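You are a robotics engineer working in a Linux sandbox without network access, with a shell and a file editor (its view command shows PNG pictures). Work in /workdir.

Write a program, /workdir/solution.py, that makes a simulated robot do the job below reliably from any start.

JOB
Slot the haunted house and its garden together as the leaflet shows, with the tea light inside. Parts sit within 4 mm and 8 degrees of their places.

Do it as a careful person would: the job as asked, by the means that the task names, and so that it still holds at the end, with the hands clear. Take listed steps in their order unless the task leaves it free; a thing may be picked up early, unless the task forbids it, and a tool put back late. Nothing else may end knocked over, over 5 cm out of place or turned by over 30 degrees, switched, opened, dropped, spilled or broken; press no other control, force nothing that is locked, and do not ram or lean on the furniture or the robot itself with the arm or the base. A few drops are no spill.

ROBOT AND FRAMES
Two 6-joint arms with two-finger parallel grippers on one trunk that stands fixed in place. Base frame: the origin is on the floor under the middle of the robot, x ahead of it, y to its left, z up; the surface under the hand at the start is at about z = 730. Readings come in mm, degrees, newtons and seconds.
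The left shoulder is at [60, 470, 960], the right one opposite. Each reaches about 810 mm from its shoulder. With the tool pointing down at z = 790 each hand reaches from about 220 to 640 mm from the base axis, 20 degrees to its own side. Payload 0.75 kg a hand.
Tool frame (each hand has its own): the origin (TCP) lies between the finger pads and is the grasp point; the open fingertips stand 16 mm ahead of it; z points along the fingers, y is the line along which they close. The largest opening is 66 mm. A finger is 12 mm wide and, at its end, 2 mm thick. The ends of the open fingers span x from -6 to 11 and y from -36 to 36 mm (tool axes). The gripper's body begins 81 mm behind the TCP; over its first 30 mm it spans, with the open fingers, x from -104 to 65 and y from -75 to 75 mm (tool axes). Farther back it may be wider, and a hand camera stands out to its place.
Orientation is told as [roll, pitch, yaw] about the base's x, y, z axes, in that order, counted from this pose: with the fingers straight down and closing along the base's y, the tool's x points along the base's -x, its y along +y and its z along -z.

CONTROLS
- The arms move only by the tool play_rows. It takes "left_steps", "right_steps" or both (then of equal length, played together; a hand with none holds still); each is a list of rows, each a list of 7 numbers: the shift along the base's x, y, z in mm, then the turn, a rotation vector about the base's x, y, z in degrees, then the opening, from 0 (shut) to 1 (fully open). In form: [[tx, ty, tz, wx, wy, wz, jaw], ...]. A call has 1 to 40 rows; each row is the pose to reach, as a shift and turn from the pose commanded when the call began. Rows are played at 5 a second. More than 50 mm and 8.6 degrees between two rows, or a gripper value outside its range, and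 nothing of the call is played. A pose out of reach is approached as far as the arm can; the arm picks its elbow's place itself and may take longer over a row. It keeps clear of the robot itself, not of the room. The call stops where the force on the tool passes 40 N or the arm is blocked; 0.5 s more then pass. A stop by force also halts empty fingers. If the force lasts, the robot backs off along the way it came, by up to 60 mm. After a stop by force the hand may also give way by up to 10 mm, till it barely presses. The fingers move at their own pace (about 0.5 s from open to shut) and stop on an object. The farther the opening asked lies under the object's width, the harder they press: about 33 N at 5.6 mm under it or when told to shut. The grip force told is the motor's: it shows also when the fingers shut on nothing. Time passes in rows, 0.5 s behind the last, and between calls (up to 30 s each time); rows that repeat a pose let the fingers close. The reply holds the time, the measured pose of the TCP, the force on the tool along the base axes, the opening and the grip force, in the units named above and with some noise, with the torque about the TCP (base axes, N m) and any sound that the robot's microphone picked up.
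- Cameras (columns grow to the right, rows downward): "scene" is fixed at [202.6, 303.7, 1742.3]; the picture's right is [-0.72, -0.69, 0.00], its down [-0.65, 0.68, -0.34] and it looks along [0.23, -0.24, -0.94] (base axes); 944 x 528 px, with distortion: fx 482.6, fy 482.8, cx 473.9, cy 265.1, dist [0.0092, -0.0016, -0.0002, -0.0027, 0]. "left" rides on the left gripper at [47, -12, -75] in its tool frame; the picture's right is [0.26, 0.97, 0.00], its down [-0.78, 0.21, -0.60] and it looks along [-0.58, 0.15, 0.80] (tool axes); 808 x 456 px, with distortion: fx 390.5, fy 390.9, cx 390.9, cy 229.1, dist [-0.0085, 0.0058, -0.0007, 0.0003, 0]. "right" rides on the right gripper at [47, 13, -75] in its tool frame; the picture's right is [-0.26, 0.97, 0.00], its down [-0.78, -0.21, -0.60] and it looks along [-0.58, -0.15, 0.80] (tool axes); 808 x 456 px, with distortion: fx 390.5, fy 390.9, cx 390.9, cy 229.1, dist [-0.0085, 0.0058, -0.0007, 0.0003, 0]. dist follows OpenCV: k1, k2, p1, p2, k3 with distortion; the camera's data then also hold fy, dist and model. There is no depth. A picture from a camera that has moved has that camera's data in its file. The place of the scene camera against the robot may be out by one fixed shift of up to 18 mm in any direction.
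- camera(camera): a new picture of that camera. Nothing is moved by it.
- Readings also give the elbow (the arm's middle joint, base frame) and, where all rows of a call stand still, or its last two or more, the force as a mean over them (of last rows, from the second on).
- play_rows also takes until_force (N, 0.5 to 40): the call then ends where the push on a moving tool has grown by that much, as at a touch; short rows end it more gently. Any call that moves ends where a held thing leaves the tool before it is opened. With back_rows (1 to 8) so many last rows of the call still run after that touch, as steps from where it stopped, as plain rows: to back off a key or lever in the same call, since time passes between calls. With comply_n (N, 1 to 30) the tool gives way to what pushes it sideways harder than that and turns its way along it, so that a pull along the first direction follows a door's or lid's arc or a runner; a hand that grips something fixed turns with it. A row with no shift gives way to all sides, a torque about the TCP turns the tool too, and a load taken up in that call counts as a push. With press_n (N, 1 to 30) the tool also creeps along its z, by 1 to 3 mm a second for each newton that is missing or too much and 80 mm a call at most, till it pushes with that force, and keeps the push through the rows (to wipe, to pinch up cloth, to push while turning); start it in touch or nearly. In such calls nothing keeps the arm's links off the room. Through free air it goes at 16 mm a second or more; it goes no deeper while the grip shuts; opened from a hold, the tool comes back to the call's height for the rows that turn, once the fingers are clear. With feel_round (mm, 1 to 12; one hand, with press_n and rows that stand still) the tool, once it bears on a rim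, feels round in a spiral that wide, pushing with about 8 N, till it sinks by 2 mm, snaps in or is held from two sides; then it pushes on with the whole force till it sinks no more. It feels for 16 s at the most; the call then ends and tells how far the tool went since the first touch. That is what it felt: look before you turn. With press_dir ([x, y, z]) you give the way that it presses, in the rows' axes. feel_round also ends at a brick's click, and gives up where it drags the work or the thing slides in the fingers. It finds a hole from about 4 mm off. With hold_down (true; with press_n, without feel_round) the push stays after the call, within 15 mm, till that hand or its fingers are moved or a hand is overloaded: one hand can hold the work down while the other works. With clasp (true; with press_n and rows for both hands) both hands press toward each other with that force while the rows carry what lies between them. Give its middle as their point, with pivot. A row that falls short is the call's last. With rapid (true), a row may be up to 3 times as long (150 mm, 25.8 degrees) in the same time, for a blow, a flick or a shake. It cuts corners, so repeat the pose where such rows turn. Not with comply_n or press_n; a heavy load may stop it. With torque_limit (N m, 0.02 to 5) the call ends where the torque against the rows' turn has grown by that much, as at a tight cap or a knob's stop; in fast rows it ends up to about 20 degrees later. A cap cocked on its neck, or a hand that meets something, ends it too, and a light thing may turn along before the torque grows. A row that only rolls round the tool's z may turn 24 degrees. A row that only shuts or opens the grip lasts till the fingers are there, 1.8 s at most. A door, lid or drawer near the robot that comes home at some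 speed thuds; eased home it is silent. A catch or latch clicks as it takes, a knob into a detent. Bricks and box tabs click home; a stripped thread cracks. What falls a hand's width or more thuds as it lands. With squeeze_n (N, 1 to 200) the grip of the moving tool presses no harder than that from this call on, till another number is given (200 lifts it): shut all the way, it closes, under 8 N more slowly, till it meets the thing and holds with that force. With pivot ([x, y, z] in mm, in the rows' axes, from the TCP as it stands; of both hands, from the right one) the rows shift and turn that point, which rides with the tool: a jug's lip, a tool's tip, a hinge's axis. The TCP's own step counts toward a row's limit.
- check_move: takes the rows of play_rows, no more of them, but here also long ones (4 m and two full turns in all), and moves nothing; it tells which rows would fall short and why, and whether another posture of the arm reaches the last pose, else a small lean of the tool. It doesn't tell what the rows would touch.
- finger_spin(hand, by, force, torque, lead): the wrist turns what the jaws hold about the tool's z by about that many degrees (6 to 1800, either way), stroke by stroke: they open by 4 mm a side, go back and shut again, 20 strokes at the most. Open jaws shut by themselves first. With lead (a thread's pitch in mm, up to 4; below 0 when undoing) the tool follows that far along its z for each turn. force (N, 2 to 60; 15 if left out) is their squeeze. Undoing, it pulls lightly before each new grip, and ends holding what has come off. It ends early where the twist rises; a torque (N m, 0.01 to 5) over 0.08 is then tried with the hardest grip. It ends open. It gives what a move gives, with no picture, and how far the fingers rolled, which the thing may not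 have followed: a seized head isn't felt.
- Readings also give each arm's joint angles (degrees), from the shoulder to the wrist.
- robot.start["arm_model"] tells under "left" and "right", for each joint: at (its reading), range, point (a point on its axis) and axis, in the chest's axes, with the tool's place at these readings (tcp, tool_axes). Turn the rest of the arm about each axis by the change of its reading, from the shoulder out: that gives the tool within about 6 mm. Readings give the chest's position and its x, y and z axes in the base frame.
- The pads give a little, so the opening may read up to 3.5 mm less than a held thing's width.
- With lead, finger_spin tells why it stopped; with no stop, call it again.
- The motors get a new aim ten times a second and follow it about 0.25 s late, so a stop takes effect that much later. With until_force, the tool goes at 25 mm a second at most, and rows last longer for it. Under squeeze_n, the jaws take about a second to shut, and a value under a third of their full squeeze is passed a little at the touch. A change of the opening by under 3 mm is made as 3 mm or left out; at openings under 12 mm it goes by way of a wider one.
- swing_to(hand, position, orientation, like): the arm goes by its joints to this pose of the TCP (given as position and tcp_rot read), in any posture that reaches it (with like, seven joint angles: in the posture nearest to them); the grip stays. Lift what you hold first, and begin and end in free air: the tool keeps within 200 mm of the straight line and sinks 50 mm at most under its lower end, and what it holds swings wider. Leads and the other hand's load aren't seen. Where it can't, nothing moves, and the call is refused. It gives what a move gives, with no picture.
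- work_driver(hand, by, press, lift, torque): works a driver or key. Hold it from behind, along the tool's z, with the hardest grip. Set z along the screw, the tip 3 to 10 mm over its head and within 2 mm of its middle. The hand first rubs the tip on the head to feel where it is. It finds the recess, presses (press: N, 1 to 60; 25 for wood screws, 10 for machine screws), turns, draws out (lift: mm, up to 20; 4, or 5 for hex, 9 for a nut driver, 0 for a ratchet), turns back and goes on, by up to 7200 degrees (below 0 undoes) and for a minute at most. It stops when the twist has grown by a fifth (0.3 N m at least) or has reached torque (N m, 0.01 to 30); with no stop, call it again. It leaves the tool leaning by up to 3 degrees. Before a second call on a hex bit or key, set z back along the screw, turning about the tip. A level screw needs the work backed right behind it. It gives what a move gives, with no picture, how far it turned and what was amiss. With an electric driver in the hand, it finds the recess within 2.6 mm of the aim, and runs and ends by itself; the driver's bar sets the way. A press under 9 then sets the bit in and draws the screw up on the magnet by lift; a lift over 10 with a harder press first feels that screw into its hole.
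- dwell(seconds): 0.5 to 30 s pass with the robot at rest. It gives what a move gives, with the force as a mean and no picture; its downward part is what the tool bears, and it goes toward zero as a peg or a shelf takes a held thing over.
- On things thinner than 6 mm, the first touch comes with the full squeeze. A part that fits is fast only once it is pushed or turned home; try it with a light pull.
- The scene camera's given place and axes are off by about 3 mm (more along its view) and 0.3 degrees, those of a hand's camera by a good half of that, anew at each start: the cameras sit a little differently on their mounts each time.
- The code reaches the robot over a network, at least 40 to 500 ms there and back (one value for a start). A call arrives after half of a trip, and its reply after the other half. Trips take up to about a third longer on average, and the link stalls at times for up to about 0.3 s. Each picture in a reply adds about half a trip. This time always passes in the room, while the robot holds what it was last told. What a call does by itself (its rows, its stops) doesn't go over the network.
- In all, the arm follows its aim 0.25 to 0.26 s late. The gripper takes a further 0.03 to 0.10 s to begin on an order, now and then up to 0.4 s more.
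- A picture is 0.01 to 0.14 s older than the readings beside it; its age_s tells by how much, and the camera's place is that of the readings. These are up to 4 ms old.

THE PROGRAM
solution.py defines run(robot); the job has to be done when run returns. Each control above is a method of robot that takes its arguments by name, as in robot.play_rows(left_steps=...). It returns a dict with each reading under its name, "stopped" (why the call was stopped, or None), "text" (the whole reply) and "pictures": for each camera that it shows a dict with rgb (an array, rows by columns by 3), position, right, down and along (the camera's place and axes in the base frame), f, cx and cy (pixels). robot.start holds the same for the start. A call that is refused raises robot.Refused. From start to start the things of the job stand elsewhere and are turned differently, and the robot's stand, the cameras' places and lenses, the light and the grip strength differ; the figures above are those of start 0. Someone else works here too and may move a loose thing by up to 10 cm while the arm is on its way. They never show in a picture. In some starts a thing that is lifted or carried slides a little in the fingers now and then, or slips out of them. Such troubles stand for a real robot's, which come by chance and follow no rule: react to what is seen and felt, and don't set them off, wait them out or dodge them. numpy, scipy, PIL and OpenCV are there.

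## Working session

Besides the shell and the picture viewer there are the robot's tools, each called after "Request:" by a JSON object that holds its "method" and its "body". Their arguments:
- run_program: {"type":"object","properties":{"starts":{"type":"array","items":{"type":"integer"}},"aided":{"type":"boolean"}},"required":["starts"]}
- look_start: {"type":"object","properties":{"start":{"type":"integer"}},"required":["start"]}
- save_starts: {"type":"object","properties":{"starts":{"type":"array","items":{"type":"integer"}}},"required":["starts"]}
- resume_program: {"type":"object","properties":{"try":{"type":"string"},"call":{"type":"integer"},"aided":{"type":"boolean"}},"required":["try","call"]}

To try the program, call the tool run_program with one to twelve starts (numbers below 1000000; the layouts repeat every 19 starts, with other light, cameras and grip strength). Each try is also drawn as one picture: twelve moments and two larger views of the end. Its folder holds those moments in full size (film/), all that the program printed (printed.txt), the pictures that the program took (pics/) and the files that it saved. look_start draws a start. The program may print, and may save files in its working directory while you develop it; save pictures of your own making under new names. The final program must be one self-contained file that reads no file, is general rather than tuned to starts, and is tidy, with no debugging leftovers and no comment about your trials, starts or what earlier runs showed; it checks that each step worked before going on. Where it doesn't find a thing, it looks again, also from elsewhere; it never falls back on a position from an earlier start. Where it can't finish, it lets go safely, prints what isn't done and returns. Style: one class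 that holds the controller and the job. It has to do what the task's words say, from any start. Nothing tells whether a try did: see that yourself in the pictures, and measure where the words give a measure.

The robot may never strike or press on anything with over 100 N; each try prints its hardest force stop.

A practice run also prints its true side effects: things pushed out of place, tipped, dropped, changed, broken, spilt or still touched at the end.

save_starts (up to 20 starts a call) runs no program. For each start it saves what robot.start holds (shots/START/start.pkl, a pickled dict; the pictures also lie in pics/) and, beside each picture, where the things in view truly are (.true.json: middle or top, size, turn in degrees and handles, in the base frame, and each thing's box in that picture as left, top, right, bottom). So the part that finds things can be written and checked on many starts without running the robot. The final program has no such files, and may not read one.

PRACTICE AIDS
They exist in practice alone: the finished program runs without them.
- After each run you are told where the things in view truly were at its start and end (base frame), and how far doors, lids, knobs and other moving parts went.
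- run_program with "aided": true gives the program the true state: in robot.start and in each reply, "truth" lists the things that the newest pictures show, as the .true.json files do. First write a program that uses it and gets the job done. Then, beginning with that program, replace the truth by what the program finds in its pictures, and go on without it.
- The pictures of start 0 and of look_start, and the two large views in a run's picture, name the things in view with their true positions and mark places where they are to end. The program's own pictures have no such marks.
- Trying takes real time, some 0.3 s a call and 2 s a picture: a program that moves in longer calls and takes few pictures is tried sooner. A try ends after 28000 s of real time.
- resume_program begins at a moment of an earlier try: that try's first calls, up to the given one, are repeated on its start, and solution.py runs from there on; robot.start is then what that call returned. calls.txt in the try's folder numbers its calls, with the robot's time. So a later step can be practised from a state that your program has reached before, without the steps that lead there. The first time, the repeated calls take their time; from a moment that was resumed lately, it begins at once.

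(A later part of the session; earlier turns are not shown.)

```bash
cd /workdir; cat src/f_job.py
```

```text
# ------------------------------------------------------------------- the job

TABLE_HEIGHT, MAT = 730.0, 9.0
BACKED_OFF, PADS = shift(-36 * Z), shift((2.5, 0, 8))
NUDGE, DETOUR = 42.0, 6.0
# How far a frame may be out before a fit: along its three axes, then about them.
BOARD_PLAY = np.array([4, 4, 3, 0.7, 0.7, 2])
LOOSE_PLAY = np.array([6, 6, 6, 1.5, 1.5, 6])
FALLEN_PLAY = np.array([6, 6, 6, 8, 8, 8])
SLOTTED_PLAY = np.array([1.5, 1.5, 1, 2, 0.7, 1])
GUIDE_PLAY = np.array([1, 0.6, 0, 0.2, 6, 2])
GRIP_PLAY = np.array([4, 1, 4, 0.7, 5, 0.7])
GIVEN_PLAY = np.array([2, 2, 2, 0.5, 0.5, 0.5])
OWN_VIEW_PLAY = np.array([0.5, 0.5, 0.5, 0.15, 0.15, 0.15])
OTHER_VIEW_PLAY = np.array([3, 3, 3, 0.7, 0.7, 0.7])
# Joint offsets, joint flex per N m, and the camera's seat on its mount.
CALIBRATION_PLAY = np.array([0.7, 1.2, 1.2, 1.5, 1.5, 3, 0.01, 0.15, 0.3, 0.7, 0.7, 0.01,
                             1.2, 1.2, 1.2, 0.15, 0.15, 0.15])


def loosen(thing):
    """Lets a thing stand by itself, where it is."""
    attach(thing, None)
    if thing.name not in BOARDS:
        thing.play = FALLEN_PLAY if is_card(thing) else LOOSE_PLAY


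class HouseBuilder:
    """The controller of both arms, and the job. A step that goes wrong raises RuntimeError."""

    def __init__(self, robot):
        self.robot, self.random, self.kinds = robot, np.random.default_rng(0), kinds()
        self.arms = [self.make_arm(side) for side in MIRROR]
        self.arms[0].other, self.arms[1].other = self.arms[::-1]
        self.note(robot.start)
        self.things, self.set_parts, self.tries = [], {}, collections.Counter()
        self.base, self.mat = self.new_thing("base"), None
        self.floor, self.clutter = floor_at(TABLE_HEIGHT + 150), []

    def make_arm(self, side):
        picture, hand = self.robot.start["pictures"][side], frame(side + " hand")
        mount = inverse(read_pose(self.robot.start, side)) @ picture_pose(picture)
        blank = make_view(picture, mount, 1, [])
        return Record(hand=hand, side=side, grip=frame("grip", hand, PADS), held=None,
                      style=None, command=read_pose(self.robot.start, side),
                      opening=FULL_OPENING, read_mount=mount, mount=mount, gain=np.ones(3),
                      lens=blank.lens, size=blank.size, calibration=np.zeros(18),
                      lag=np.zeros((2, 6)), aim=0 * Z, midlines=[])

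    # ---- moving

    def locate(self, arm, read):
        arm.read = joints_for(arm.side, read)
        arm.joints = arm.read + joint_errors(arm.side, arm.calibration, arm.read)
        arm.hand.local = tool_pose(arm.side, arm.joints)

    def note(self, reply):
        for arm in self.arms:
            self.locate(arm, read_pose(reply, arm.side))
            arm.width = reply[arm.side + "_grip_width"]
            arm.angles = reply[arm.side + "_joint angles"]

    def lag_of(self, arm, joints, ways):
        return joint_lag(arm.side, joints, ways) + arm.lag[0] + ways * arm.lag[1]

    def take_command(self, arm):
        """Commands the pose that the arm rests in, so that rows have a known origin."""
        pose = tool_pose(arm.side, arm.read - self.lag_of(arm, arm.read, 0))
        angles = Rotation.from_matrix((pose @ TOOL_DOWN)[:3, :3]).as_euler("xyz", degrees=True)
        with contextlib.suppress(self.robot.Refused):
            self.note(self.robot.swing_to(hand=arm.side, position=pose[:3, 3].tolist(),
                                          orientation=angles.tolist(), like=list(arm.angles)))
            arm.command = pose

    def send(self, arm, poses, **options):
        """Plays commanded poses as rows, in as many calls as they need."""
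        queue = []
        for start, end in zip([arm.command, *poses], poses):
            size = step_of(inverse(start) @ end)
            count = 1 + int(max(length(size[:3]) / 45, length(size[3:]) / 7))
            queue += list(between(start, end, np.arange(1, count + 1) / count))
        while queue:
            batch = np.array(queue[:40])
            spins = step_of(batch @ inverse(arm.command))[:, 3:]
            count = np.argmax(np.r_[length(spins) > 120, True])
            rows = np.c_[batch[:, :3, 3] - arm.command[:3, 3], spins,
                         np.full(len(batch), arm.opening / FULL_OPENING)][:count]
            reply = self.robot.play_rows(**{arm.side + "_steps": rows.round(4).tolist()}, **options)
            self.note(reply)
            arm.command, queue = batch[count - 1], queue[count:]
            trouble = reply["stopped"] or [reply[key] for key in reply if "out of reach" in key]
            if trouble:
                arm.command = read_pose(reply, arm.side)
                for each in self.arms:
                    self.take_command(each)
                raise RuntimeError(f"the {arm.side} arm stopped: {trouble}")

    def follow(self, arm, path, touching=False):
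        """Moves along true joint angles, one set a row, leading each joint by its lag."""
        if np.isnan(path).any():
            raise RuntimeError(f"the {arm.side} arm doesn't reach that far")
        path, ways = np.vstack([arm.joints, path]), [np.zeros(6)]
        for change in np.diff(path, axis=0):
            ways.append(np.clip(ways[-1] + change / 0.04, -1, 1))
        ways[0] = 0.8 * ways[min(2, len(ways) - 1)]
        read = path - joint_errors(arm.side, arm.calibration, path)
        read = path - joint_errors(arm.side, arm.calibration, read)
        self.send(arm, tool_pose(arm.side, read - self.lag_of(arm, read, np.array(ways))))
        if not touching:
            miss = np.clip(arm.joints - path[-1], -0.5, 0.5) * (np.abs(ways[-1]) > 0.99)
            arm.lag += 0.2 * np.array([miss, miss * ways[-1]])
            if length((world(arm.hand) - tool_pose(arm.side, path[-1]))[:3, 3]) > 4:
                self.take_command(arm)

    def trace(self, arm, poses, touching=False):
        self.follow(arm, joints_for(arm.side, np.asarray(poses)), touching)

    def glide(self, arm, pose, pitch=4.0, touching=False):
        """Moves the hand straight to a pose, so many mm a row."""
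        size = step_of(inverse(world(arm.hand)) @ pose)
        count = 1 + int(max(length(size[:3]), 2 * length(size[3:])) / pitch)
        shares = np.r_[np.arange(0.5, count), count] / count
        self.trace(arm, between(world(arm.hand), pose, shares), touching)

    def set_opening(self, arm, opening):
        if opening != arm.opening:
            arm.opening = opening
            self.send(arm, [arm.command])

    # ---- finding a way

    def bodies(self, arm, joints=None):
        """An arm's gripper and forearm as obstacles, where they are or in a given posture."""
        joints = arm.joints if joints is None else joints
        hand, elbow = tool_pose(arm.side, joints), joint_frames(arm.side, joints)[2]
        return [frame("gripper", None, hand, shape=gripper(round(arm.width))),
                frame("forearm", None, elbow, shape=FOREARM_BULK)]

    def others(self, but):
        """All but one thing, and but what rides on it while it is carried."""
        load = but if but and self.holder_of(but) else None
        return [STAND] + [thing for thing in self.things
                          if thing is not but and not rides_on(thing, load)]

    def obstacles(self, but):
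        return [self.floor, *self.clutter] + self.others(but)

    def in_hand(self, arm):
        return inverse(world(arm.hand)) @ world(arm.held)

    def clearance(self, arm, joints, obstacles, enough=ROOMY):
        """For each posture, how far an arm and its load stay from obstacles."""
        movers = [(body.shape, body.local) for body in self.bodies(arm, joints)]
        if arm.held:
            movers.append((arm.held.shape, tool_pose(arm.side, joints) @ self.in_hand(arm)))
        return np.min([gaps_between(*mover, obstacles, enough) for mover in movers], axis=0)

    def rows_through(self, arm, corners):
        """Joint angles along straight lines between postures, eased at both ends."""
        fine = np.vstack([np.linspace(a, b, 25) for a, b in zip(corners, corners[1:])])
        hands = tool_pose(arm.side, fine)
        sizes = step_of(inverse(hands[:-1]) @ hands[1:])
        efforts = np.max([length(sizes[:, :3]) / 32, length(sizes[:, 3:]) / 6.5,
                          np.abs(np.diff(fine, axis=0)).max(1) / 8], axis=0)
        done = np.r_[0, np.cumsum(efforts + 1e-6)]
        paces = np.r_[0.2, 0.5, np.ones(int(done[-1])), 0.6, 0.3, 0.1]
        marks = np.cumsum(paces) / paces.sum() * done[-1]
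        return np.stack([np.interp(marks, done, angles) for angles in fine.T], axis=1)

    def slowed(self, arm, path, gaps):
        """The same path, with shorter rows where it passes close to things."""
        steps = length(np.diff(tool_pose(arm.side, path)[:, :3, 3], axis=0))
        counts = np.ceil(steps / (6 + 1.2 * np.clip(np.minimum(gaps[:-1], gaps[1:]), 0, None)))
        return np.vstack([path[0], *(np.linspace(a, b, int(count) + 1)[1:]
                                     for a, b, count in zip(path, path[1:], counts))])

    def find_path(self, arm, goal):
        """A free way to a posture: straight, or over poses above its two ends. None if none."""
        obstacles = self.obstacles(arm.held) + self.bodies(arm.other)
        ends = np.array([arm.joints, goal])
        hands, gaps = tool_pose(arm.side, ends), self.clearance(arm, ends, obstacles, 25)
        inward = unit((shoulder(arm.side) - hands[:, :3, 3]) * (1, 1, 0))
        best, best_slack, spread = None, -np.inf, self.random.uniform
        for attempt in range(60 if gaps[1] > 0 else 0):
            rises = spread(0, 220, (2, 1)) if attempt > 4 else 40 * attempt
            offsets = rises * (Z + inward * spread(0, 0.2 + attempt / 25, (2, 1)))
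            offsets += self.random.normal(0, attempt, (2, 3)) - hands[:, :3, 2] * (attempt % 3) * 30
            vias = joints_for(arm.side, shift(offsets) @ hands)
            path = self.rows_through(arm, [arm.joints, *vias[joint_room(vias) > -4], goal])
            away = length(tool_pose(arm.side, path)[:, None, :3, 3] - hands[:, :3, 3])
            found = self.clearance(arm, path, obstacles, 25)
            slack = (found - np.minimum(25, (gaps + 0.3 * away).min(1))).min()
            least = np.minimum(6, (gaps - 1.5 + 0.1 * away).min(1))
            if slack > best_slack and (found > least).all():
                best, best_slack = self.slowed(arm, path, found), slack
            if best_slack > -2 - attempt / 4:
                break
        return best

    def travel(self, arm, *goals):
        """Goes to the first of some postures that it has a free way to. An idle other arm steps
        aside where it must."""
        idle = not arm.other.held
        for goal in filter(lambda joints: joint_room(joints) > -4, goals):
            crowded = idle and self.clearance(arm, goal[None], self.bodies(arm.other))[0] < 45
            path = None if crowded else self.find_path(arm, goal)
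            if path is None and idle:
                self.park(arm.other)
                path, idle = self.find_path(arm, goal), False
            if path is not None:
                return self.follow(arm, path)
        raise RuntimeError(f"the {arm.side} arm finds no free way")

    def park(self, arm):
        pose = shift((330, -340 * MIRROR[arm.side], 1040)) @ TOOL_DOWN
        path = self.find_path(arm, joints_for(arm.side, pose))
        if path is not None:
            self.follow(arm, path)

    # ---- looking

    def look(self, arm):
        picture = self.robot.camera(camera=arm.side)["pictures"][arm.side]
        self.locate(arm, picture_pose(picture) @ inverse(arm.read_mount))
        view = make_view(picture, world(arm.hand) @ arm.mount, arm.gain,
                         self.bodies(arm) + self.bodies(arm.other))
        view.side = arm.side
        return view

    def viewpoints(self, arm, focus, near, far, count=30):
        """Free postures with the camera on a point, the handiest first; farther off if need be."""
        tries, spread, found = 4000, self.random.uniform, []
        outward = heading(focus - shoulder(arm.side))
        hands = (turn(Z, outward + spread(-80, 80, tries)) @ turn(Y, -spread(-20, 88, tries))
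                 @ TOOL_DOWN @ turn(Z, spread(-180, 180, tries)))
        sights = (hands @ arm.mount)[:, :3, :3] @ unit((0, -0.15, 1))
        eyes = focus - sights * spread(near, far, (tries, 1))
        hands[:, :3, 3] = eyes - hands[:, :3, :3] @ arm.mount[:3, 3]
        joints = joints_for(arm.side, hands)
        joints = joints[strain(joints) < 8]
        costs = strain(joints) + np.abs(joints - arm.joints).max(1) / 60 + spread(0, 2, len(joints))
        for some in np.array_split(joints[np.argsort(costs)], 12):
            some = some[self.clearance(arm, some, self.obstacles(arm.held), 26) > 25]
            if arm.other.held:
                some = some[self.clearance(arm, some, self.bodies(arm.other), 41) > 40]
            found += list(some)
            if len(found) >= count:
                break
        if found:
            return np.array(found[:count])
        if far > 500:
            raise RuntimeError(f"the {arm.side} camera gets no view")
        return self.viewpoints(arm, focus, near, far + 100, count)

    def idle_arm(self, point):
        """The empty hand that is nearest to a point."""
        arm = self.arms[int(point[1] < 0)]
        return arm.other if arm.held else arm

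    def holder_of(self, thing):
        return next((arm for arm in self.arms if arm.held is thing), None)

    def freedom(self, thing):
        """The frame that a fit moves a thing by, and its play. Once some cards agree on where the
        middle between a hand's pads is, later ones aren't free to leave it."""
        arm = self.holder_of(thing)
        if not arm:
            return thing, thing.play
        known = is_card(thing) and (np.diff(sorted(arm.midlines)) < 0.4).any()
        return arm.grip, GRIP_PLAY * (1, 0.03 if known else 1, 1, 1, 1, 1)

    def aim_at(self, arm, thing, anchors=(), then=None):
        """Takes the camera to where it will place a thing best, by itself or against anchors."""
        def doubt(joints):
            view = self.foresee(arm, joints)
            free = [(thing, (3, 3, 3, 1, 3, 1))] + [(view, OTHER_VIEW_PLAY)] * bool(anchors)
            detour = sum(np.abs(joints - end).max() for end in ends)
            return foreseen_doubt(view, [thing, *anchors], self.things, free) + detour / 1200

        self.set_opening(arm, FULL_OPENING)
        focus = carry(world(thing), thing.shape.middle * (0.4 if anchors else 1))
        near, ends = 110 + thing.shape.radius, [arm.joints] if then is None else [arm.joints, then]
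        choices = self.viewpoints(arm, focus, near, near + (150 if arm.other.held else 100), 40)
        self.travel(arm, *sorted(choices, key=doubt)[:4])

    def measure(self, views, needed, around=(), search=16, free=None, strict=False):
        """Fits things, with all on the same boards, to views; the first view sets the frame.
        Unless the pictures agree with the fit (if strict: each one on the base), all stays as it
        was."""
        roots = [root_of(thing) for thing in (*needed, *around)]
        targets = [thing for thing in self.things if root_of(thing) in roots]
        targets.sort(key=lambda thing: id(root_of(thing)))
        free = (free or [self.freedom(thing) for thing in targets]) + [
            (view, OWN_VIEW_PLAY if view.side == views[0].side else OTHER_VIEW_PLAY)
            for view in views[1:]]
        before = [node.local for node, _ in free]
        result = fit(views, targets, self.things, free, search)
        good = all(count >= 20 and share > 0.45
                   for count, share in (agreement(result, thing) for thing in (*needed, None)))
        for hits in (hits_of(result, self.base, view) for view in views if strict):
            good = good and (len(hits) < 40 or hits.mean() > 0.55)
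        for (node, _), local in zip(free, before):
            if not good or not any(rides_on(thing, node) for thing in (*needed, *around)):
                node.local = local
        return result if good else None

    def recognise(self, thing, views, tiles, attitudes, key=None):
        """Puts a thing at its likeliest place in the views, and tells how well it fits there."""
        others = [other for other in self.things if not rides_on(other, thing)]
        twins = [middle_of(other) for other in others if other.name == thing.name]
        known, rated = [thing.local] if thing in self.things else [], [(0, thing.local)]
        found = [sighting for view in views
                 for sighting in sightings(view, thing, others, tiles, attitudes, key)[:3]]
        found.sort(key=by_figure, reverse=True)
        for pose in [pose for _, pose in found[:3]] + known:
            thing.local = pose
            result = fit(views, [thing], others + [thing], [(thing, thing.play)], 0, (7, 5, 3, 2))
            if all(length(middle_of(thing) - twin) > 15 for twin in twins):
                rated.append((rating_of(result, thing), thing.local))
        rating, thing.local = max(rated, key=by_figure)
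        return rating

    def yaws(self, thing, span, pose):
        """A pose turned about the upright, in steps fine enough for the thing to be recognised."""
        reach = length(carry(pose, thing.shape.cloud)[:, :2]).max()
        count = int(np.radians(span) * reach / (1.7 * max(3, thing.shape.radius / 25))) + 1
        return turn(Z, ((np.arange(count) + 0.5) / count - 0.5) * span) @ pose

    def bench_tiles(self, z):
        return grid(np.arange(220, 780, TILE), np.arange(-810, 811, TILE), [z])

    def foresee(self, arm, joints):
        """The view that a posture would give, without its picture."""
        camera = tool_pose(arm.side, joints) @ arm.mount
        return frame("view", None, camera, lens=arm.lens, size=arm.size, screens=screens_for(
            camera, self.bodies(arm, joints) + self.bodies(arm.other)))

    def shown_in(self, view, spots):
        """Whether a view shows spots on the bench whole, with the room above them."""
        eye = world(view)[:3, 3]
        around = np.vstack([spots + side for side in (30 * X, -30 * X, 30 * Y, -30 * Y, 70 * Z)])
        clear = in_frame(view, pixels(view, around)) & ~hidden_by_robot(view, around)
        aslant = length((spots - eye)[:, :2]) > 70
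        return clear.reshape(5, -1).all(0) & aslant & (length(spots - eye) < 460)

    def survey_views(self, centre, reach=np.inf):
        """Pictures that cover the bench, from a centre outward."""
        unseen = grid(np.arange(270, 700, 42), np.arange(-660, 661, 44), [centre[2]])
        unseen = unseen[length(unseen - centre) < reach]
        while len(unseen):
            remoteness = length((unseen - centre) * (1, 0.7, 1))
            spot, worth = unseen[remoteness.argmin()], np.exp((remoteness.min() - remoteness) / 150)
            arm, seen = self.idle_arm(spot), length(unseen - spot) < 1
            try:
                self.set_opening(arm, FULL_OPENING)
                self.travel(arm, max(self.viewpoints(arm, spot, 290, 390, 40), key=lambda joints:
                                     worth @ self.shown_in(self.foresee(arm, joints), unseen)))
                view = self.look(arm)
                seen |= self.shown_in(view, unseen)
                yield view
            except RuntimeError:
                seen = length(unseen - spot) < 60
            unseen = unseen[~seen]

    def views_round(self, focus):
        """Pictures of a point: from above, then from sides that are as unlike as can be."""
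        arm, sights = self.idle_arm(focus), []
        self.set_opening(arm, FULL_OPENING)
        for _ in range(4):
            choices = self.viewpoints(arm, focus, 260, 330, 150)
            alongs = unit(focus - (tool_pose(arm.side, choices) @ arm.mount)[:, :3, 3])
            novelty = np.min([angle_between(alongs, sight) for sight in sights] or 0, axis=0)
            self.travel(arm, *choices[np.argsort(0.6 * angle_between(alongs, -Z) - novelty)[:5]])
            sights.append(unit(focus - (world(arm.hand) @ arm.mount)[:3, 3]))
            yield self.look(arm)

    # ---- finding the base, and calibrating the arms on it

    def find_base(self):
        ground, self.base.play = TABLE_HEIGHT + MAT, 3 * BOARD_PLAY
        if not any(self.spot(self.base, view, self.base.kind.rests, ground)
                   for view in self.survey_views(np.array([470, 0, ground]))):
            raise RuntimeError("the base is nowhere to be seen")
        self.things.append(self.base)

    def sight_base(self, arm):
        """The base's pose in the camera, with its weights; None where it isn't seen well."""
        view, pose = self.look(arm), self.base.local
        attitudes = self.yaws(self.base, 16, turn(Z, heading(pose[:2, 0])))
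        result = (self.recognise(self.base, [view], [pose[:3, 3]], attitudes) > 0.5
                  and self.measure([view], [self.base], search=0))
        seen, self.base.local = inverse(world(view)) @ self.base.local, pose
        if not result:
            return None
        lawn = carry(world(view) @ seen, grid(np.arange(-135, 140, 15), (-60, -15, 15, 90), [0]))
        lawn = pixels(view, lawn[~hidden_by_robot(view, lawn)])
        colour = np.median(sample(view.rgb, lawn[in_frame(view, lawn)][None])[0], axis=0)
        doubt = inverse(result.information) + np.diag((0.3, 0.3, 0.3, 0.08, 0.08, 0.08)) ** 2
        return Record(arm=arm, read=arm.read, seen=seen, gain=arm.gain * colour / GREEN,
                      weights=np.linalg.cholesky(inverse(doubt)).T)

    def solve_calibration(self, sights):
        def base_at(values):
            return shift(values[36:39]) @ turn(Z, values[39])

        def misses(values):
            found = [values[:36] / np.tile(CALIBRATION_PLAY, 2),
                     [(values[38] - TABLE_HEIGHT - MAT - SLAB) / 3]]
            for arm, calibration in zip(self.arms, values[:36].reshape(2, 18)):
                own = [sight for sight in sights if sight.arm is arm]
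                if own:
                    read, seen, weights = (np.array([getattr(sight, key) for sight in own])
                                           for key in ("read", "seen", "weights"))
                    cameras = (tool_pose(arm.side, read + joint_errors(arm.side, calibration, read))
                               @ arm.read_mount @ moved(calibration[12:]))
                    errors = step_of(inverse(cameras @ seen) @ base_at(values))
                    found.append((weights @ errors[..., None]).ravel())
            return np.concatenate(found)

        start = np.r_[self.arms[0].calibration, self.arms[1].calibration,
                      self.base.local[:3, 3], heading(self.base.local[:2, 0])]
        values = least_squares(misses, start, loss="soft_l1", f_scale=2).x
        self.base.local = base_at(values)
        for arm, arm.calibration in zip(self.arms, values[:36].reshape(2, 18)):
            arm.mount = arm.read_mount @ moved(arm.calibration[12:])
            self.locate(arm, tool_pose(arm.side, arm.read))

    def calibrate(self):
        """Each camera looks at the base from postures as unlike as can be."""
        sights = []
        for arm in self.arms:
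            tried, own = [], []
            while len(own) < 7:
                if len(tried) == 14:
                    raise RuntimeError(f"the {arm.side} camera doesn't see the base well")
                focus = carry(self.base.local, np.r_[self.random.uniform(-40, 40, 2), 0])
                choices = self.viewpoints(arm, focus, 200, 330, 80)
                choices = choices[(tool_pose(arm.side, choices) @ arm.mount)[:, 2, 2] < -0.6]
                novelty = np.min([length((choices - joints) * (2, 2, 2, 1, 1, 0.7))
                                  for joints in tried or [arm.joints]], axis=0)
                self.travel(arm, *choices[np.argsort(-novelty if tried else novelty)[:5]])
                tried.append(arm.joints)
                sight = self.sight_base(arm)
                if sight:
                    own.append(sight)
                    arm.gain = np.median([sight.gain for sight in own], axis=0)
                    self.solve_calibration(sights + own)
            sights += own
            self.park(arm)
        self.base.play = BOARD_PLAY
        self.mat, self.base.home = self.base.local[2, 3] - SLAB, self.base.local

    # ---- finding the parts

    def racks(self):
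        return [thing for thing in self.things if thing.name == "rack"]

    def slabs(self):
        return [self.base] + self.racks()

    def missing(self):
        names = [task.name for task in LEAFLET] + ["rack", "rack", "leaflet"]
        for thing in self.things:
            if thing.name in names:
                names.remove(thing.name)
        return names

    def new_thing(self, name):
        kind, play = self.kinds[name], BOARD_PLAY if name in BOARDS else LOOSE_PLAY
        return frame(name, shape=kind.shape, kind=kind, play=play)

    def find_cards(self, rack, views):
        """Takes the best fitting cards in a rack one by one, as the front ones hide others."""
        tiles = carry(rack.local, grid((-38, 38), (-76, 0, 76), [0]))
        while True:
            rated = []
            for name in dict.fromkeys(self.missing()):
                part = self.new_thing(name)
                if is_card(part):
                    part.play = SLOTTED_PLAY * (2, 2, 1, 1, 1, 1)
                    sunk = -10 - min(0, part.shape.cloud[:, 2].min() * 10 / TAB)
                    attitude = shift(sunk * Z) @ turn(Z, heading(rack.local[:2, 0]) + 90)
                    rated.append((self.recognise(part, views, tiles, [attitude]), part))
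            count = len(self.things)
            for rating, part in sorted(rated, key=by_figure, reverse=True):
                spot = part.local[:3, 3]
                if rating > 0.55 and all(length((spot - world(other)[:3, 3])[:2]) > 35
                                         for other in self.things if other.parent is rack):
                    part.home, part.play = part.local, SLOTTED_PLAY
                    attach(part, rack)
                    self.things.append(part)
            if len(self.things) == count:
                return

    def read_rack(self, rack):
        """Looks at the faces of a rack's cards from two sides."""
        arm, views = self.arms[int(rack.local[1, 3] < 0)], []
        front = rack.local[:3, 0] * -np.sign(rack.local[0, 0])
        for sideways in (-0.3, 0.3):
            wanted = -(front + Z + sideways * rack.local[:3, 1])
            focus = carry(rack.local, 25 * Z)
            choices = self.viewpoints(arm, focus, 240, 320, 80)
            cameras = tool_pose(arm.side, choices) @ arm.mount
            askew = (angle_between(cameras[:, :3, 2], wanted)
                     + 40 * (1 - np.abs(cameras[:, :3, 0] @ rack.local[:3, 1])))
            self.travel(arm, *choices[np.argsort(askew)[:5]])
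            views.append(self.look(arm))
        attitudes = self.yaws(rack, 10, turn(Z, heading(rack.local[:2, 0])))
        if self.recognise(rack, views, [rack.local[:3, 3]], attitudes) > 0.4:
            self.find_cards(rack, views)
        if not any(thing.parent is rack for thing in self.things):
            self.things.remove(rack)
        return views

    def spot(self, thing, view, rests, ground):
        """Whether a view shows a thing in one of some rests, on a top of that height."""
        tiles, best = self.bench_tiles(ground), (0.52, None)
        for pose, key in rests:
            span = 360 / len(thing.kind.turns) if pose[2, 2] > 0.99 else 360
            if thing.name == "leaflet":
                tiles, span = tiles[tiles[:, 0] > self.base.local[0, 3] + 100], 16
            rating = self.recognise(thing, [view], tiles, self.yaws(thing, span, pose), key)
            best = max(best, (rating, thing.local), key=by_figure)
        if best[1] is not None:
            thing.local = best[1]
        return best[1] is not None

    def board_under(self, thing):
        spot = np.r_[middle_of(thing)[:2], self.mat + SLAB / 2]
        return next((board for board in self.slabs() if outside_by(board, spot[None]) < 0), None)

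    def stands_free(self, thing):
        """Whether a thing lies clear of the boards, rather than in one of them."""
        low = carry(thing.local, thing.shape.cloud)
        low = low[low[:, 2] < low[:, 2].min() + 2] * (1, 1, 0) + (self.mat + SLAB / 2) * Z
        return all((outside_by(board, low) < -4).mean() < 0.3 for board in self.slabs())

    def survey(self):
        """Looks over the bench till every thing is found, and a second time if need be."""
        for again in (False, True):
            for first in self.survey_views(self.base.local[:3, 3] - SLAB * Z):
                views = [first]
                for view in views:
                    for thing in map(self.new_thing, reversed(self.missing())):
                        rests = thing.kind.rests + thing.kind.falls * again
                        if self.spot(thing, view, rests, self.mat - 3) and self.stands_free(thing):
                            thing.home = thing.local
                            self.things.append(thing)
                            views += self.read_rack(thing) if thing.name == "rack" else []
                if not any(self.kinds[name].rests or again for name in self.missing()):
                    break
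            for rack in self.racks() * 2:
                if self.missing():
                    self.read_rack(rack)
            if not self.missing():
                self.floor = floor_at(self.mat)
                self.clutter = [clutter_beside(rack) for rack in self.racks()]
                return
        raise RuntimeError("nowhere to be seen: " + ", ".join(self.missing()))
```

```bash
cd /workdir; cat src/d_vision.py; cat dev/off.py
```

```text
# -------------------------------------------------------------------- vision

TILE = 90.0
TONE_AXES = np.array([[0.7, 6.5, 0], [0.7, -6.5, -4.5], [0.7, 0, 4.5]], np.float32)


def tone(rgb):
    """Colour in units in which light and shade count for little."""
    return np.log(np.asarray(rgb, np.float32) + 22) @ TONE_AXES


def likeness(a, b):
    gap = a - b
    return np.fmax(0, np.square(4 / (4 + np.einsum("...k,...k", gap, gap))))


def lit(colours, rise):
    """The tones of faces whose normals point upward by that share."""
    return tone(colours * np.interp(rise, (-1, 0, 1), (0.42, 0.6, 1.0))[..., None])


def make_view(picture, pose, gain, robot_bodies):
    """A picture with its camera's frame, and with the blocks of the robot in that frame."""
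    lens = np.array([[picture["f"], 0, picture["cx"]], [0, picture["fy"], picture["cy"]], Z])
    plain = cv2.undistort(np.asarray(picture["rgb"]), lens, np.array(picture["dist"], float))
    rgb = cv2.GaussianBlur(plain.astype(np.float32), (0, 0), 0.6) / np.float32(gain)
    return frame("view", None, pose, lens=lens, rgb=rgb, tones=tone(rgb),
                 size=np.array(rgb.shape[1::-1]), screens=screens_for(pose, robot_bodies))


def screens_for(pose, robot_bodies):
    screens = [planes @ inverse(world(body)) @ pose
               for body in robot_bodies for planes in body.shape.blocks]
    return [planes for planes in screens if planes[:, 3].max() > 2]


def pixels(view, points):
    seen = carry(inverse(world(view)), points)
    depth = np.maximum(seen[..., 2:], 1e-3)
    return seen[..., :2] / depth * np.diag(view.lens)[:2] + view.lens[:2, 2]


def in_frame(view, spots, border=4):
    inside = (spots > border) & (spots < view.size - border)
    return inside[..., 0] & inside[..., 1]


def behind_block(eye, points, planes, margin):
    """Whether the lines from the eye to the points pass through a convex block."""
    start = planes[:, :3] @ eye + planes[:, 3] - margin
    end = planes[:, :3] @ points.T + (planes[:, 3:] - margin)
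    front = start > 0
    hidden = (end[front] <= 0).all(0)
    with np.errstate(all="ignore"):
        share = start[:, None] / (start[:, None] - end[:, hidden])
    leave = np.where(end[~front][:, hidden] > 0, share[~front], 1).min(0, initial=1)
    hidden[hidden] = share[front].max(0, initial=0) < leave
    return hidden


def behind_sheet(eye, points, sheet, margin):
    hidden = np.zeros(len(points), bool)
    for face in (-CARD / 2, CARD / 2):
        with np.errstate(all="ignore"):
            share = (face - eye[1]) / (points[:, 1] - eye[1])
            hit = eye + share[:, None] * (points - eye)
        short = (share > 0) & ((1 - share) * length(points - eye) > 0.6)
        hidden |= short & (on_sheet(sheet, hit[:, 0], hit[:, 2]) > -margin)
    return hidden


def hidden_by_things(eye, points, things, own=None):
    hidden, rays = np.zeros(len(points), bool), unit(points - eye)
    for thing in things:
        pose, model = world(thing), thing.shape
        to_middle = carry(pose, model.middle) - eye
        near = (rays @ to_middle) ** 2 > to_middle @ to_middle - (model.radius + 2) ** 2
        near &= ~hidden
        if near.any():
            back, margin = inverse(pose), -0.3 if thing is own else 0.7
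            ends = carry(back, eye), carry(back, points[near])
            for planes in model.blocks:
                hidden[near] |= behind_block(*ends, planes, margin)
            if model.sheet is not None:
                hidden[near] |= behind_sheet(*ends, model.sheet, margin)
    return hidden


def hidden_by_robot(view, points):
    seen, hidden = carry(inverse(world(view)), points), np.zeros(len(points), bool)
    for planes in view.screens:
        hidden |= behind_block(0 * Z, seen, planes, 0.5)
    return hidden


def expected_edges(view, thing, things, stride=1):
    """The edge points of a thing that a view should show, with the tones on both sides."""
    model, pose, camera, focal = thing.shape, world(thing), world(view), view.lens[0, 0]
    own, ahead, normals, breadths, colours = (values[::stride] for values in (
        model.points, model.along, model.normals, model.breadths, model.colours))
    points, to_eye = carry(pose, own), carry(inverse(pose), camera[:3, 3]) - own
    distance = length(to_eye)
    facing = np.einsum("nsk,nk->ns", normals, to_eye) / distance[:, None]
    wide = (facing > 0.06) & (facing * breadths * focal / distance[:, None] > 2.2)
    tones = np.where(wide[..., None], lit(colours, normals @ pose[2, :3]), np.nan)
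    spots = pixels(view, points)
    along = pixels(view, carry(pose, own + ahead)) - spots
    stretch = length(along)
    keep = np.flatnonzero(
        ~np.isnan(tones).all((1, 2)) & (likeness(tones[:, 0], tones[:, 1]) < 0.7)
        & (stretch * distance / focal > 0.25) & in_frame(view, spots))
    keep = keep[~hidden_by_robot(view, points[keep])]
    keep = keep[~hidden_by_things(camera[:3, 3], points[keep], things, thing)]
    return Record(view=view, thing=thing, points=own[keep], spots=spots[keep],
                  across=along[keep, ::-1] * (-1, 1) / stretch[keep, None],
                  tones=tones[keep].astype(np.float32), weight=np.minimum(1, stretch[keep]))


def sample(image, spots):
    spots = spots.astype(np.float32)
    return cv2.remap(image, spots[..., 0], spots[..., 1], cv2.INTER_LINEAR,
                     borderMode=cv2.BORDER_REPLICATE)


def contrast(tones, before, after):
    """How much better the tones on the two sides of an edge fit than they would if swapped."""
    left, right = tones[..., 0, :], tones[..., 1, :]
    known = np.maximum(1, (~np.isnan(tones[..., 0])).sum(-1))
    return (likeness(before, left) - likeness(after, left)
            + likeness(after, right) - likeness(before, right)) / known


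def match_edges(edges, reach):
    """Seeks each edge point across its edge, up to so many pixels off."""
    offsets = np.arange(-reach - 1.5, reach + 1.6, 0.5)
    rgb = sample(edges.view.rgb, edges.spots[:, None] + edges.across[:, None] * offsets[:, None])
    tones, offsets = tone(rgb), offsets[3:-3]
    slope = length(rgb[:, 4:-2] - rgb[:, 2:-4])
    peak = np.zeros(slope.shape, bool)
    peak[:, 1:-1] = (slope[:, 1:-1] >= slope[:, :-2]) & (slope[:, 1:-1] > slope[:, 2:])
    sides, own = (tones[:, :-6], tones[:, 6:]), np.nanmean(edges.tones, axis=1, keepdims=True)
    faint = (slope > 6) & (np.minimum(*(likeness(own, side) for side in sides)) > 0.6)
    score = peak * (slope > 3) * np.maximum(contrast(edges.tones[:, None], *sides),
                                            faint * (0.12 + slope / 600))
    best = np.clip((score * (1 - 0.3 * (offsets / reach) ** 2)).argmax(1), 1, len(offsets) - 2)
    rows = np.arange(len(best))
    before, top, after = (slope[rows, best + k] for k in (-1, 0, 1))
    fine = np.clip(0.25 * (before - after) / (before - 2 * top + after - 1e-6), -0.5, 0.5)
    edges.found = edges.spots + edges.across * (offsets[best] + fine)[:, None]
    edges.matched = score[rows, best] > 0.12


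def evenly(count, most):
    return np.linspace(0, count - 1, min(most, count)).astype(int)


def edge_scores(view, spots, across, tones, gap):
    """How well edges fit at each of several sets of spots."""
    before, after = (sample(view.tones, spots + side * gap * across) for side in (-1, 1))
    shown = in_frame(view, spots) & ~np.isnan(before[..., 0] + after[..., 0])
    return (contrast(tones, before, after) * shown).mean(-1)


def best_offset(view, edge_sets, reach):
    """The shift in the picture at which the expected edges fit best."""
    spots, across, tones = (np.concatenate([getattr(edges, key) for edges in edge_sets])
                            for key in ("spots", "across", "tones"))
    best, pitch, some = np.zeros(2), max(1.0, reach / 12), evenly(len(spots), 200)
    for span, step in ((reach, pitch), (pitch, 1.0))[:1 + (pitch > 1)]:
        offsets = best + grid(*[np.arange(-span, span + 0.1, step)] * 2)
        scores = edge_scores(view, spots[some] + offsets[:, None], across[some], tones[some],
                             1 + step / 2)
        best = offsets[scores.argmax()]
    return best


def edge_equations(edges, nodes):
    """How far each edge point misses, and how steps of the free frames would move it."""
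    view, camera = edges.view, world(edges.view)
    points = carry(world(edges.thing), edges.points)
    seen = carry(inverse(camera), points)
    edges.miss = ((edges.found - pixels(view, points)) * edges.across).sum(1)
    across = edges.across * np.diag(view.lens)[:2]
    pull = np.c_[across, -(across * seen[:, :2]).sum(1) / seen[:, 2]] / seen[:, 2:]
    slopes = np.zeros((len(points), len(nodes), 6))
    for k, node in enumerate(nodes):
        sign = rides_on(edges.thing, node) - rides_on(view, node)
        if sign:
            pose = world(node)
            local = pull @ camera[:3, :3].T @ pose[:3, :3]
            lever = np.radians(np.cross(carry(inverse(pose), points), local))
            slopes[:, k] = sign * np.c_[local, lever]
    return slopes.reshape(len(points), -1)


def fit(views, targets, things, free, search=0, reaches=(6, 4, 2.5, 2)):
    """Moves the free frames until the targets' edges lie on those in the views.

    free lists (frame, how far it may be out along and about its own axes).
    """
    nodes, starts = [node for node, _ in free], [node.local for node, _ in free]
    prior = np.concatenate([doubt for _, doubt in free]).astype(float) ** -2
    for stage, reach in enumerate(reaches):
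        edge_sets = []
        for view in views:
            shown = [expected_edges(view, thing, things) for thing in targets]
            shown = [edges for edges in shown if len(edges.spots)]
            for _, group in itertools.groupby(shown, lambda edges: id(root_of(edges.thing))):
                group = list(group)
                wide = search and not stage and sum(len(edges.spots) for edges in group) > 25
                offset = best_offset(view, group, search) if wide else 0
                for edges in group:
                    edges.spots = edges.spots + offset
                    match_edges(edges, reach)
            edge_sets += shown
        for repeat in range(4):
            scale = search if search and not stage and not repeat else max(0.5, reach / 4)
            gone = [step_of(inverse(start) @ node.local) for start, node in zip(starts, nodes)]
            information, pull = np.diag(prior), -prior * np.concatenate(gone)
            for edges in edge_sets:
                slopes = edge_equations(edges, nodes)
                weight = edges.matched * edges.weight / (1 + (edges.miss / scale) ** 2)
                information += slopes.T @ (slopes * weight[:, None])
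                pull += slopes.T @ (weight * edges.miss)
            for node, step in zip(nodes, np.linalg.solve(information, pull).reshape(-1, 6)):
                node.local = node.local @ moved(step)
    return Record(edges=edge_sets, information=information)


def hits_of(result, thing=None, view=None):
    """Which of the expected edge points a fit found: of one thing or all, in one view or all."""
    return np.concatenate([np.zeros(0, bool)] + [
        edges.matched & (np.abs(edges.miss) < 1.1) for edges in result.edges
        if (thing is None or edges.thing is thing) and (view is None or edges.view is view)])


def agreement(result, thing=None, view=None):
    """How many of the expected edge points a fit found, and their share."""
    hits = hits_of(result, thing, view)
    return hits.sum(), hits.sum() / max(1, len(hits))


def rating_of(result, thing):
    """From 0 to 1: how surely a fit of one thing has found it, and pinned it both ways."""
    count, share = agreement(result, thing)
    flat = world(thing)[:2, :3]
    pinned = np.linalg.eigvalsh(flat @ result.information[:3, :3] @ flat.T).min()
    return share * min(1, count / max(45, thing.shape.radius), pinned / 10)


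def foreseen_doubt(view, targets, things, free):
    """How unsure the first free frame would be after a fit to a view, in mm."""
    information = np.diag(np.concatenate([doubt for _, doubt in free]).astype(float) ** -2)
    for thing in targets:
        edges = expected_edges(view, thing, things)
        if len(edges.spots):
            edges.found = edges.spots
            slopes = edge_equations(edges, [node for node, _ in free])
            information += slopes.T @ (slopes * edges.weight[:, None])
    return np.sqrt(np.diag(inverse(information))[:6] @ (1, 1, 1, 0.4, 0.4, 0.4))


def without_robot(view):
    """The same view, blank where the robot is in the way."""
    spots = grid(*[np.arange(4, size, 8) for size in view.size[::-1]], [1])[:, (1, 0, 2)]
    hidden = hidden_by_robot(view, carry(world(view), 250 * unit(spots @ inverse(view.lens).T)))
    hidden = hidden.reshape(view.size[1] // 8, -1).astype(np.uint8)
    hidden = cv2.resize(hidden, view.size, interpolation=cv2.INTER_NEAREST)[..., None]
    tones = np.where(hidden, np.float32(np.nan), view.tones)
    return frame("view", None, world(view), lens=view.lens, size=view.size, tones=tones, screens=[])


def key_colour(colour, height, radius, share):
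    """A colour that fills a share of the disc round a point on a thing's z axis."""
    return Record(colour=np.array(colour), point=height * Z, radius=radius, share=share)


def shows_key(view, poses, key):
    keyed = np.max([likeness(view.tones[::2, ::2], lit(key.colour, rise)) for rise in (0, 1)], 0)
    sums, points = cv2.integral(np.uint8(keyed > 0.55)), carry(poses, [key.point])[:, 0]
    spots = pixels(view, points)
    half = key.radius * view.lens[0, 0] / length(points - world(view)[:3, 3])[:, None]
    (left, top), (right, bottom) = (
        (np.clip(spots + side * half, 0, view.size) / 2).astype(int).T for side in (-1, 1))
    count = sums[bottom, right] - sums[top, right] - sums[bottom, left] + sums[top, left]
    return count > key.share * half[:, 0] ** 2


def sightings(view, thing, things, tiles, attitudes, key):
    """The likeliest pose of a thing on each tile and in each attitude, with its score."""
    view, model, found = without_robot(view), thing.shape, []
    pitch, stride = max(3.0, model.radius / 25), 1 + len(model.points) // 250
    shifts = grid(*[np.arange(-TILE / 2, TILE / 2 + 1, pitch)] * 2, [0])
    places = np.asarray(tiles)[:, None] + shifts
    middles = places + carry(attitudes[0], model.middle)
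    vacancies = in_frame(view, pixels(view, middles), -model.radius / 2)
    if key:
        vacancies[vacancies] = shows_key(view, shift(places[vacancies]) @ attitudes[0], key)
    for other in things:
        least = 0 if other.name in BOARDS else 3
        vacancies[vacancies] = outside_by(other, middles[vacancies]) > least
    for own, vacant in zip(places, vacancies):
        centre = own[vacant].mean(0) if vacant.any() else None
        for attitude in attitudes if vacant.any() else ():
            thing.local = shift(centre) @ attitude
            edges = expected_edges(view, thing, things + [thing], stride)
            if len(edges.spots) * stride > 20:
                gap = 0.5 + 0.7 * pitch * view.lens[0, 0] / length(centre - view.local[:3, 3])
                kept = own[vacant]
                for count, most in ((14, 50), (70, 1))[len(kept) < 70:]:
                    some = evenly(len(edges.spots), count)
                    spots = pixels(view, carry(attitude, edges.points[some]) + kept[:, None])
                    scores = edge_scores(view, spots, edges.across[some], edges.tones[some], gap)
                    kept = kept[np.argsort(-scores)[:most]]
                score = scores.max() * np.sqrt(edges.weight.sum())
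                found.append((score, shift(kept[0]) @ attitude))
    return sorted(found, key=by_figure, reverse=True)


import sys,pickle,glob,os; sys.path.insert(0,'/workdir/dev')
import hook,job as J,numpy as np,cv2
from job import *
from dbg import draw;from mont import mont
hook.LOG=sys.stdout
class NoRobot: start=None;Refused=Exception
def load(run,tag): return hook.restore(NoRobot,sorted(glob.glob(f'/workdir/runs/{run}/snap/{tag}_c*.pkl'))[0])
def view(run,n):
    d,T=pickle.load(open(f'/workdir/runs/{run}/view%03d.pkl'%n,'rb'));v=Record(**d);v.rgb=v.rgb.astype(np.float32);v.tones=tone(v.rgb);v.T=T;return v
import json
def pview(b,run,name):
    arm=b.arms['right' in name];p=json.load(open(f'/workdir/runs/{run}/pics/{name}.json'));p['rgb']=cv2.imread(f'/workdir/runs/{run}/pics/{name}.png')[...,::-1].copy()
    class R:
        def camera(s,camera): return dict(pictures={camera:p})
    b.robot=R();return b.look(arm)
```

```bash
cd /workdir; python3 -c "
import cv2,numpy as np
ims=[cv2.imread(f'runs/035_start133/pics/{n}.png') for n in ['030_right','033_right','036_right','038_right','022_left','025_left']]
im=np.vstack([np.hstack(ims[i:i+2]) for i in (0,2,4)])
cv2.imwrite('pics/g.png',im)
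"
```

```text
(no output)
```

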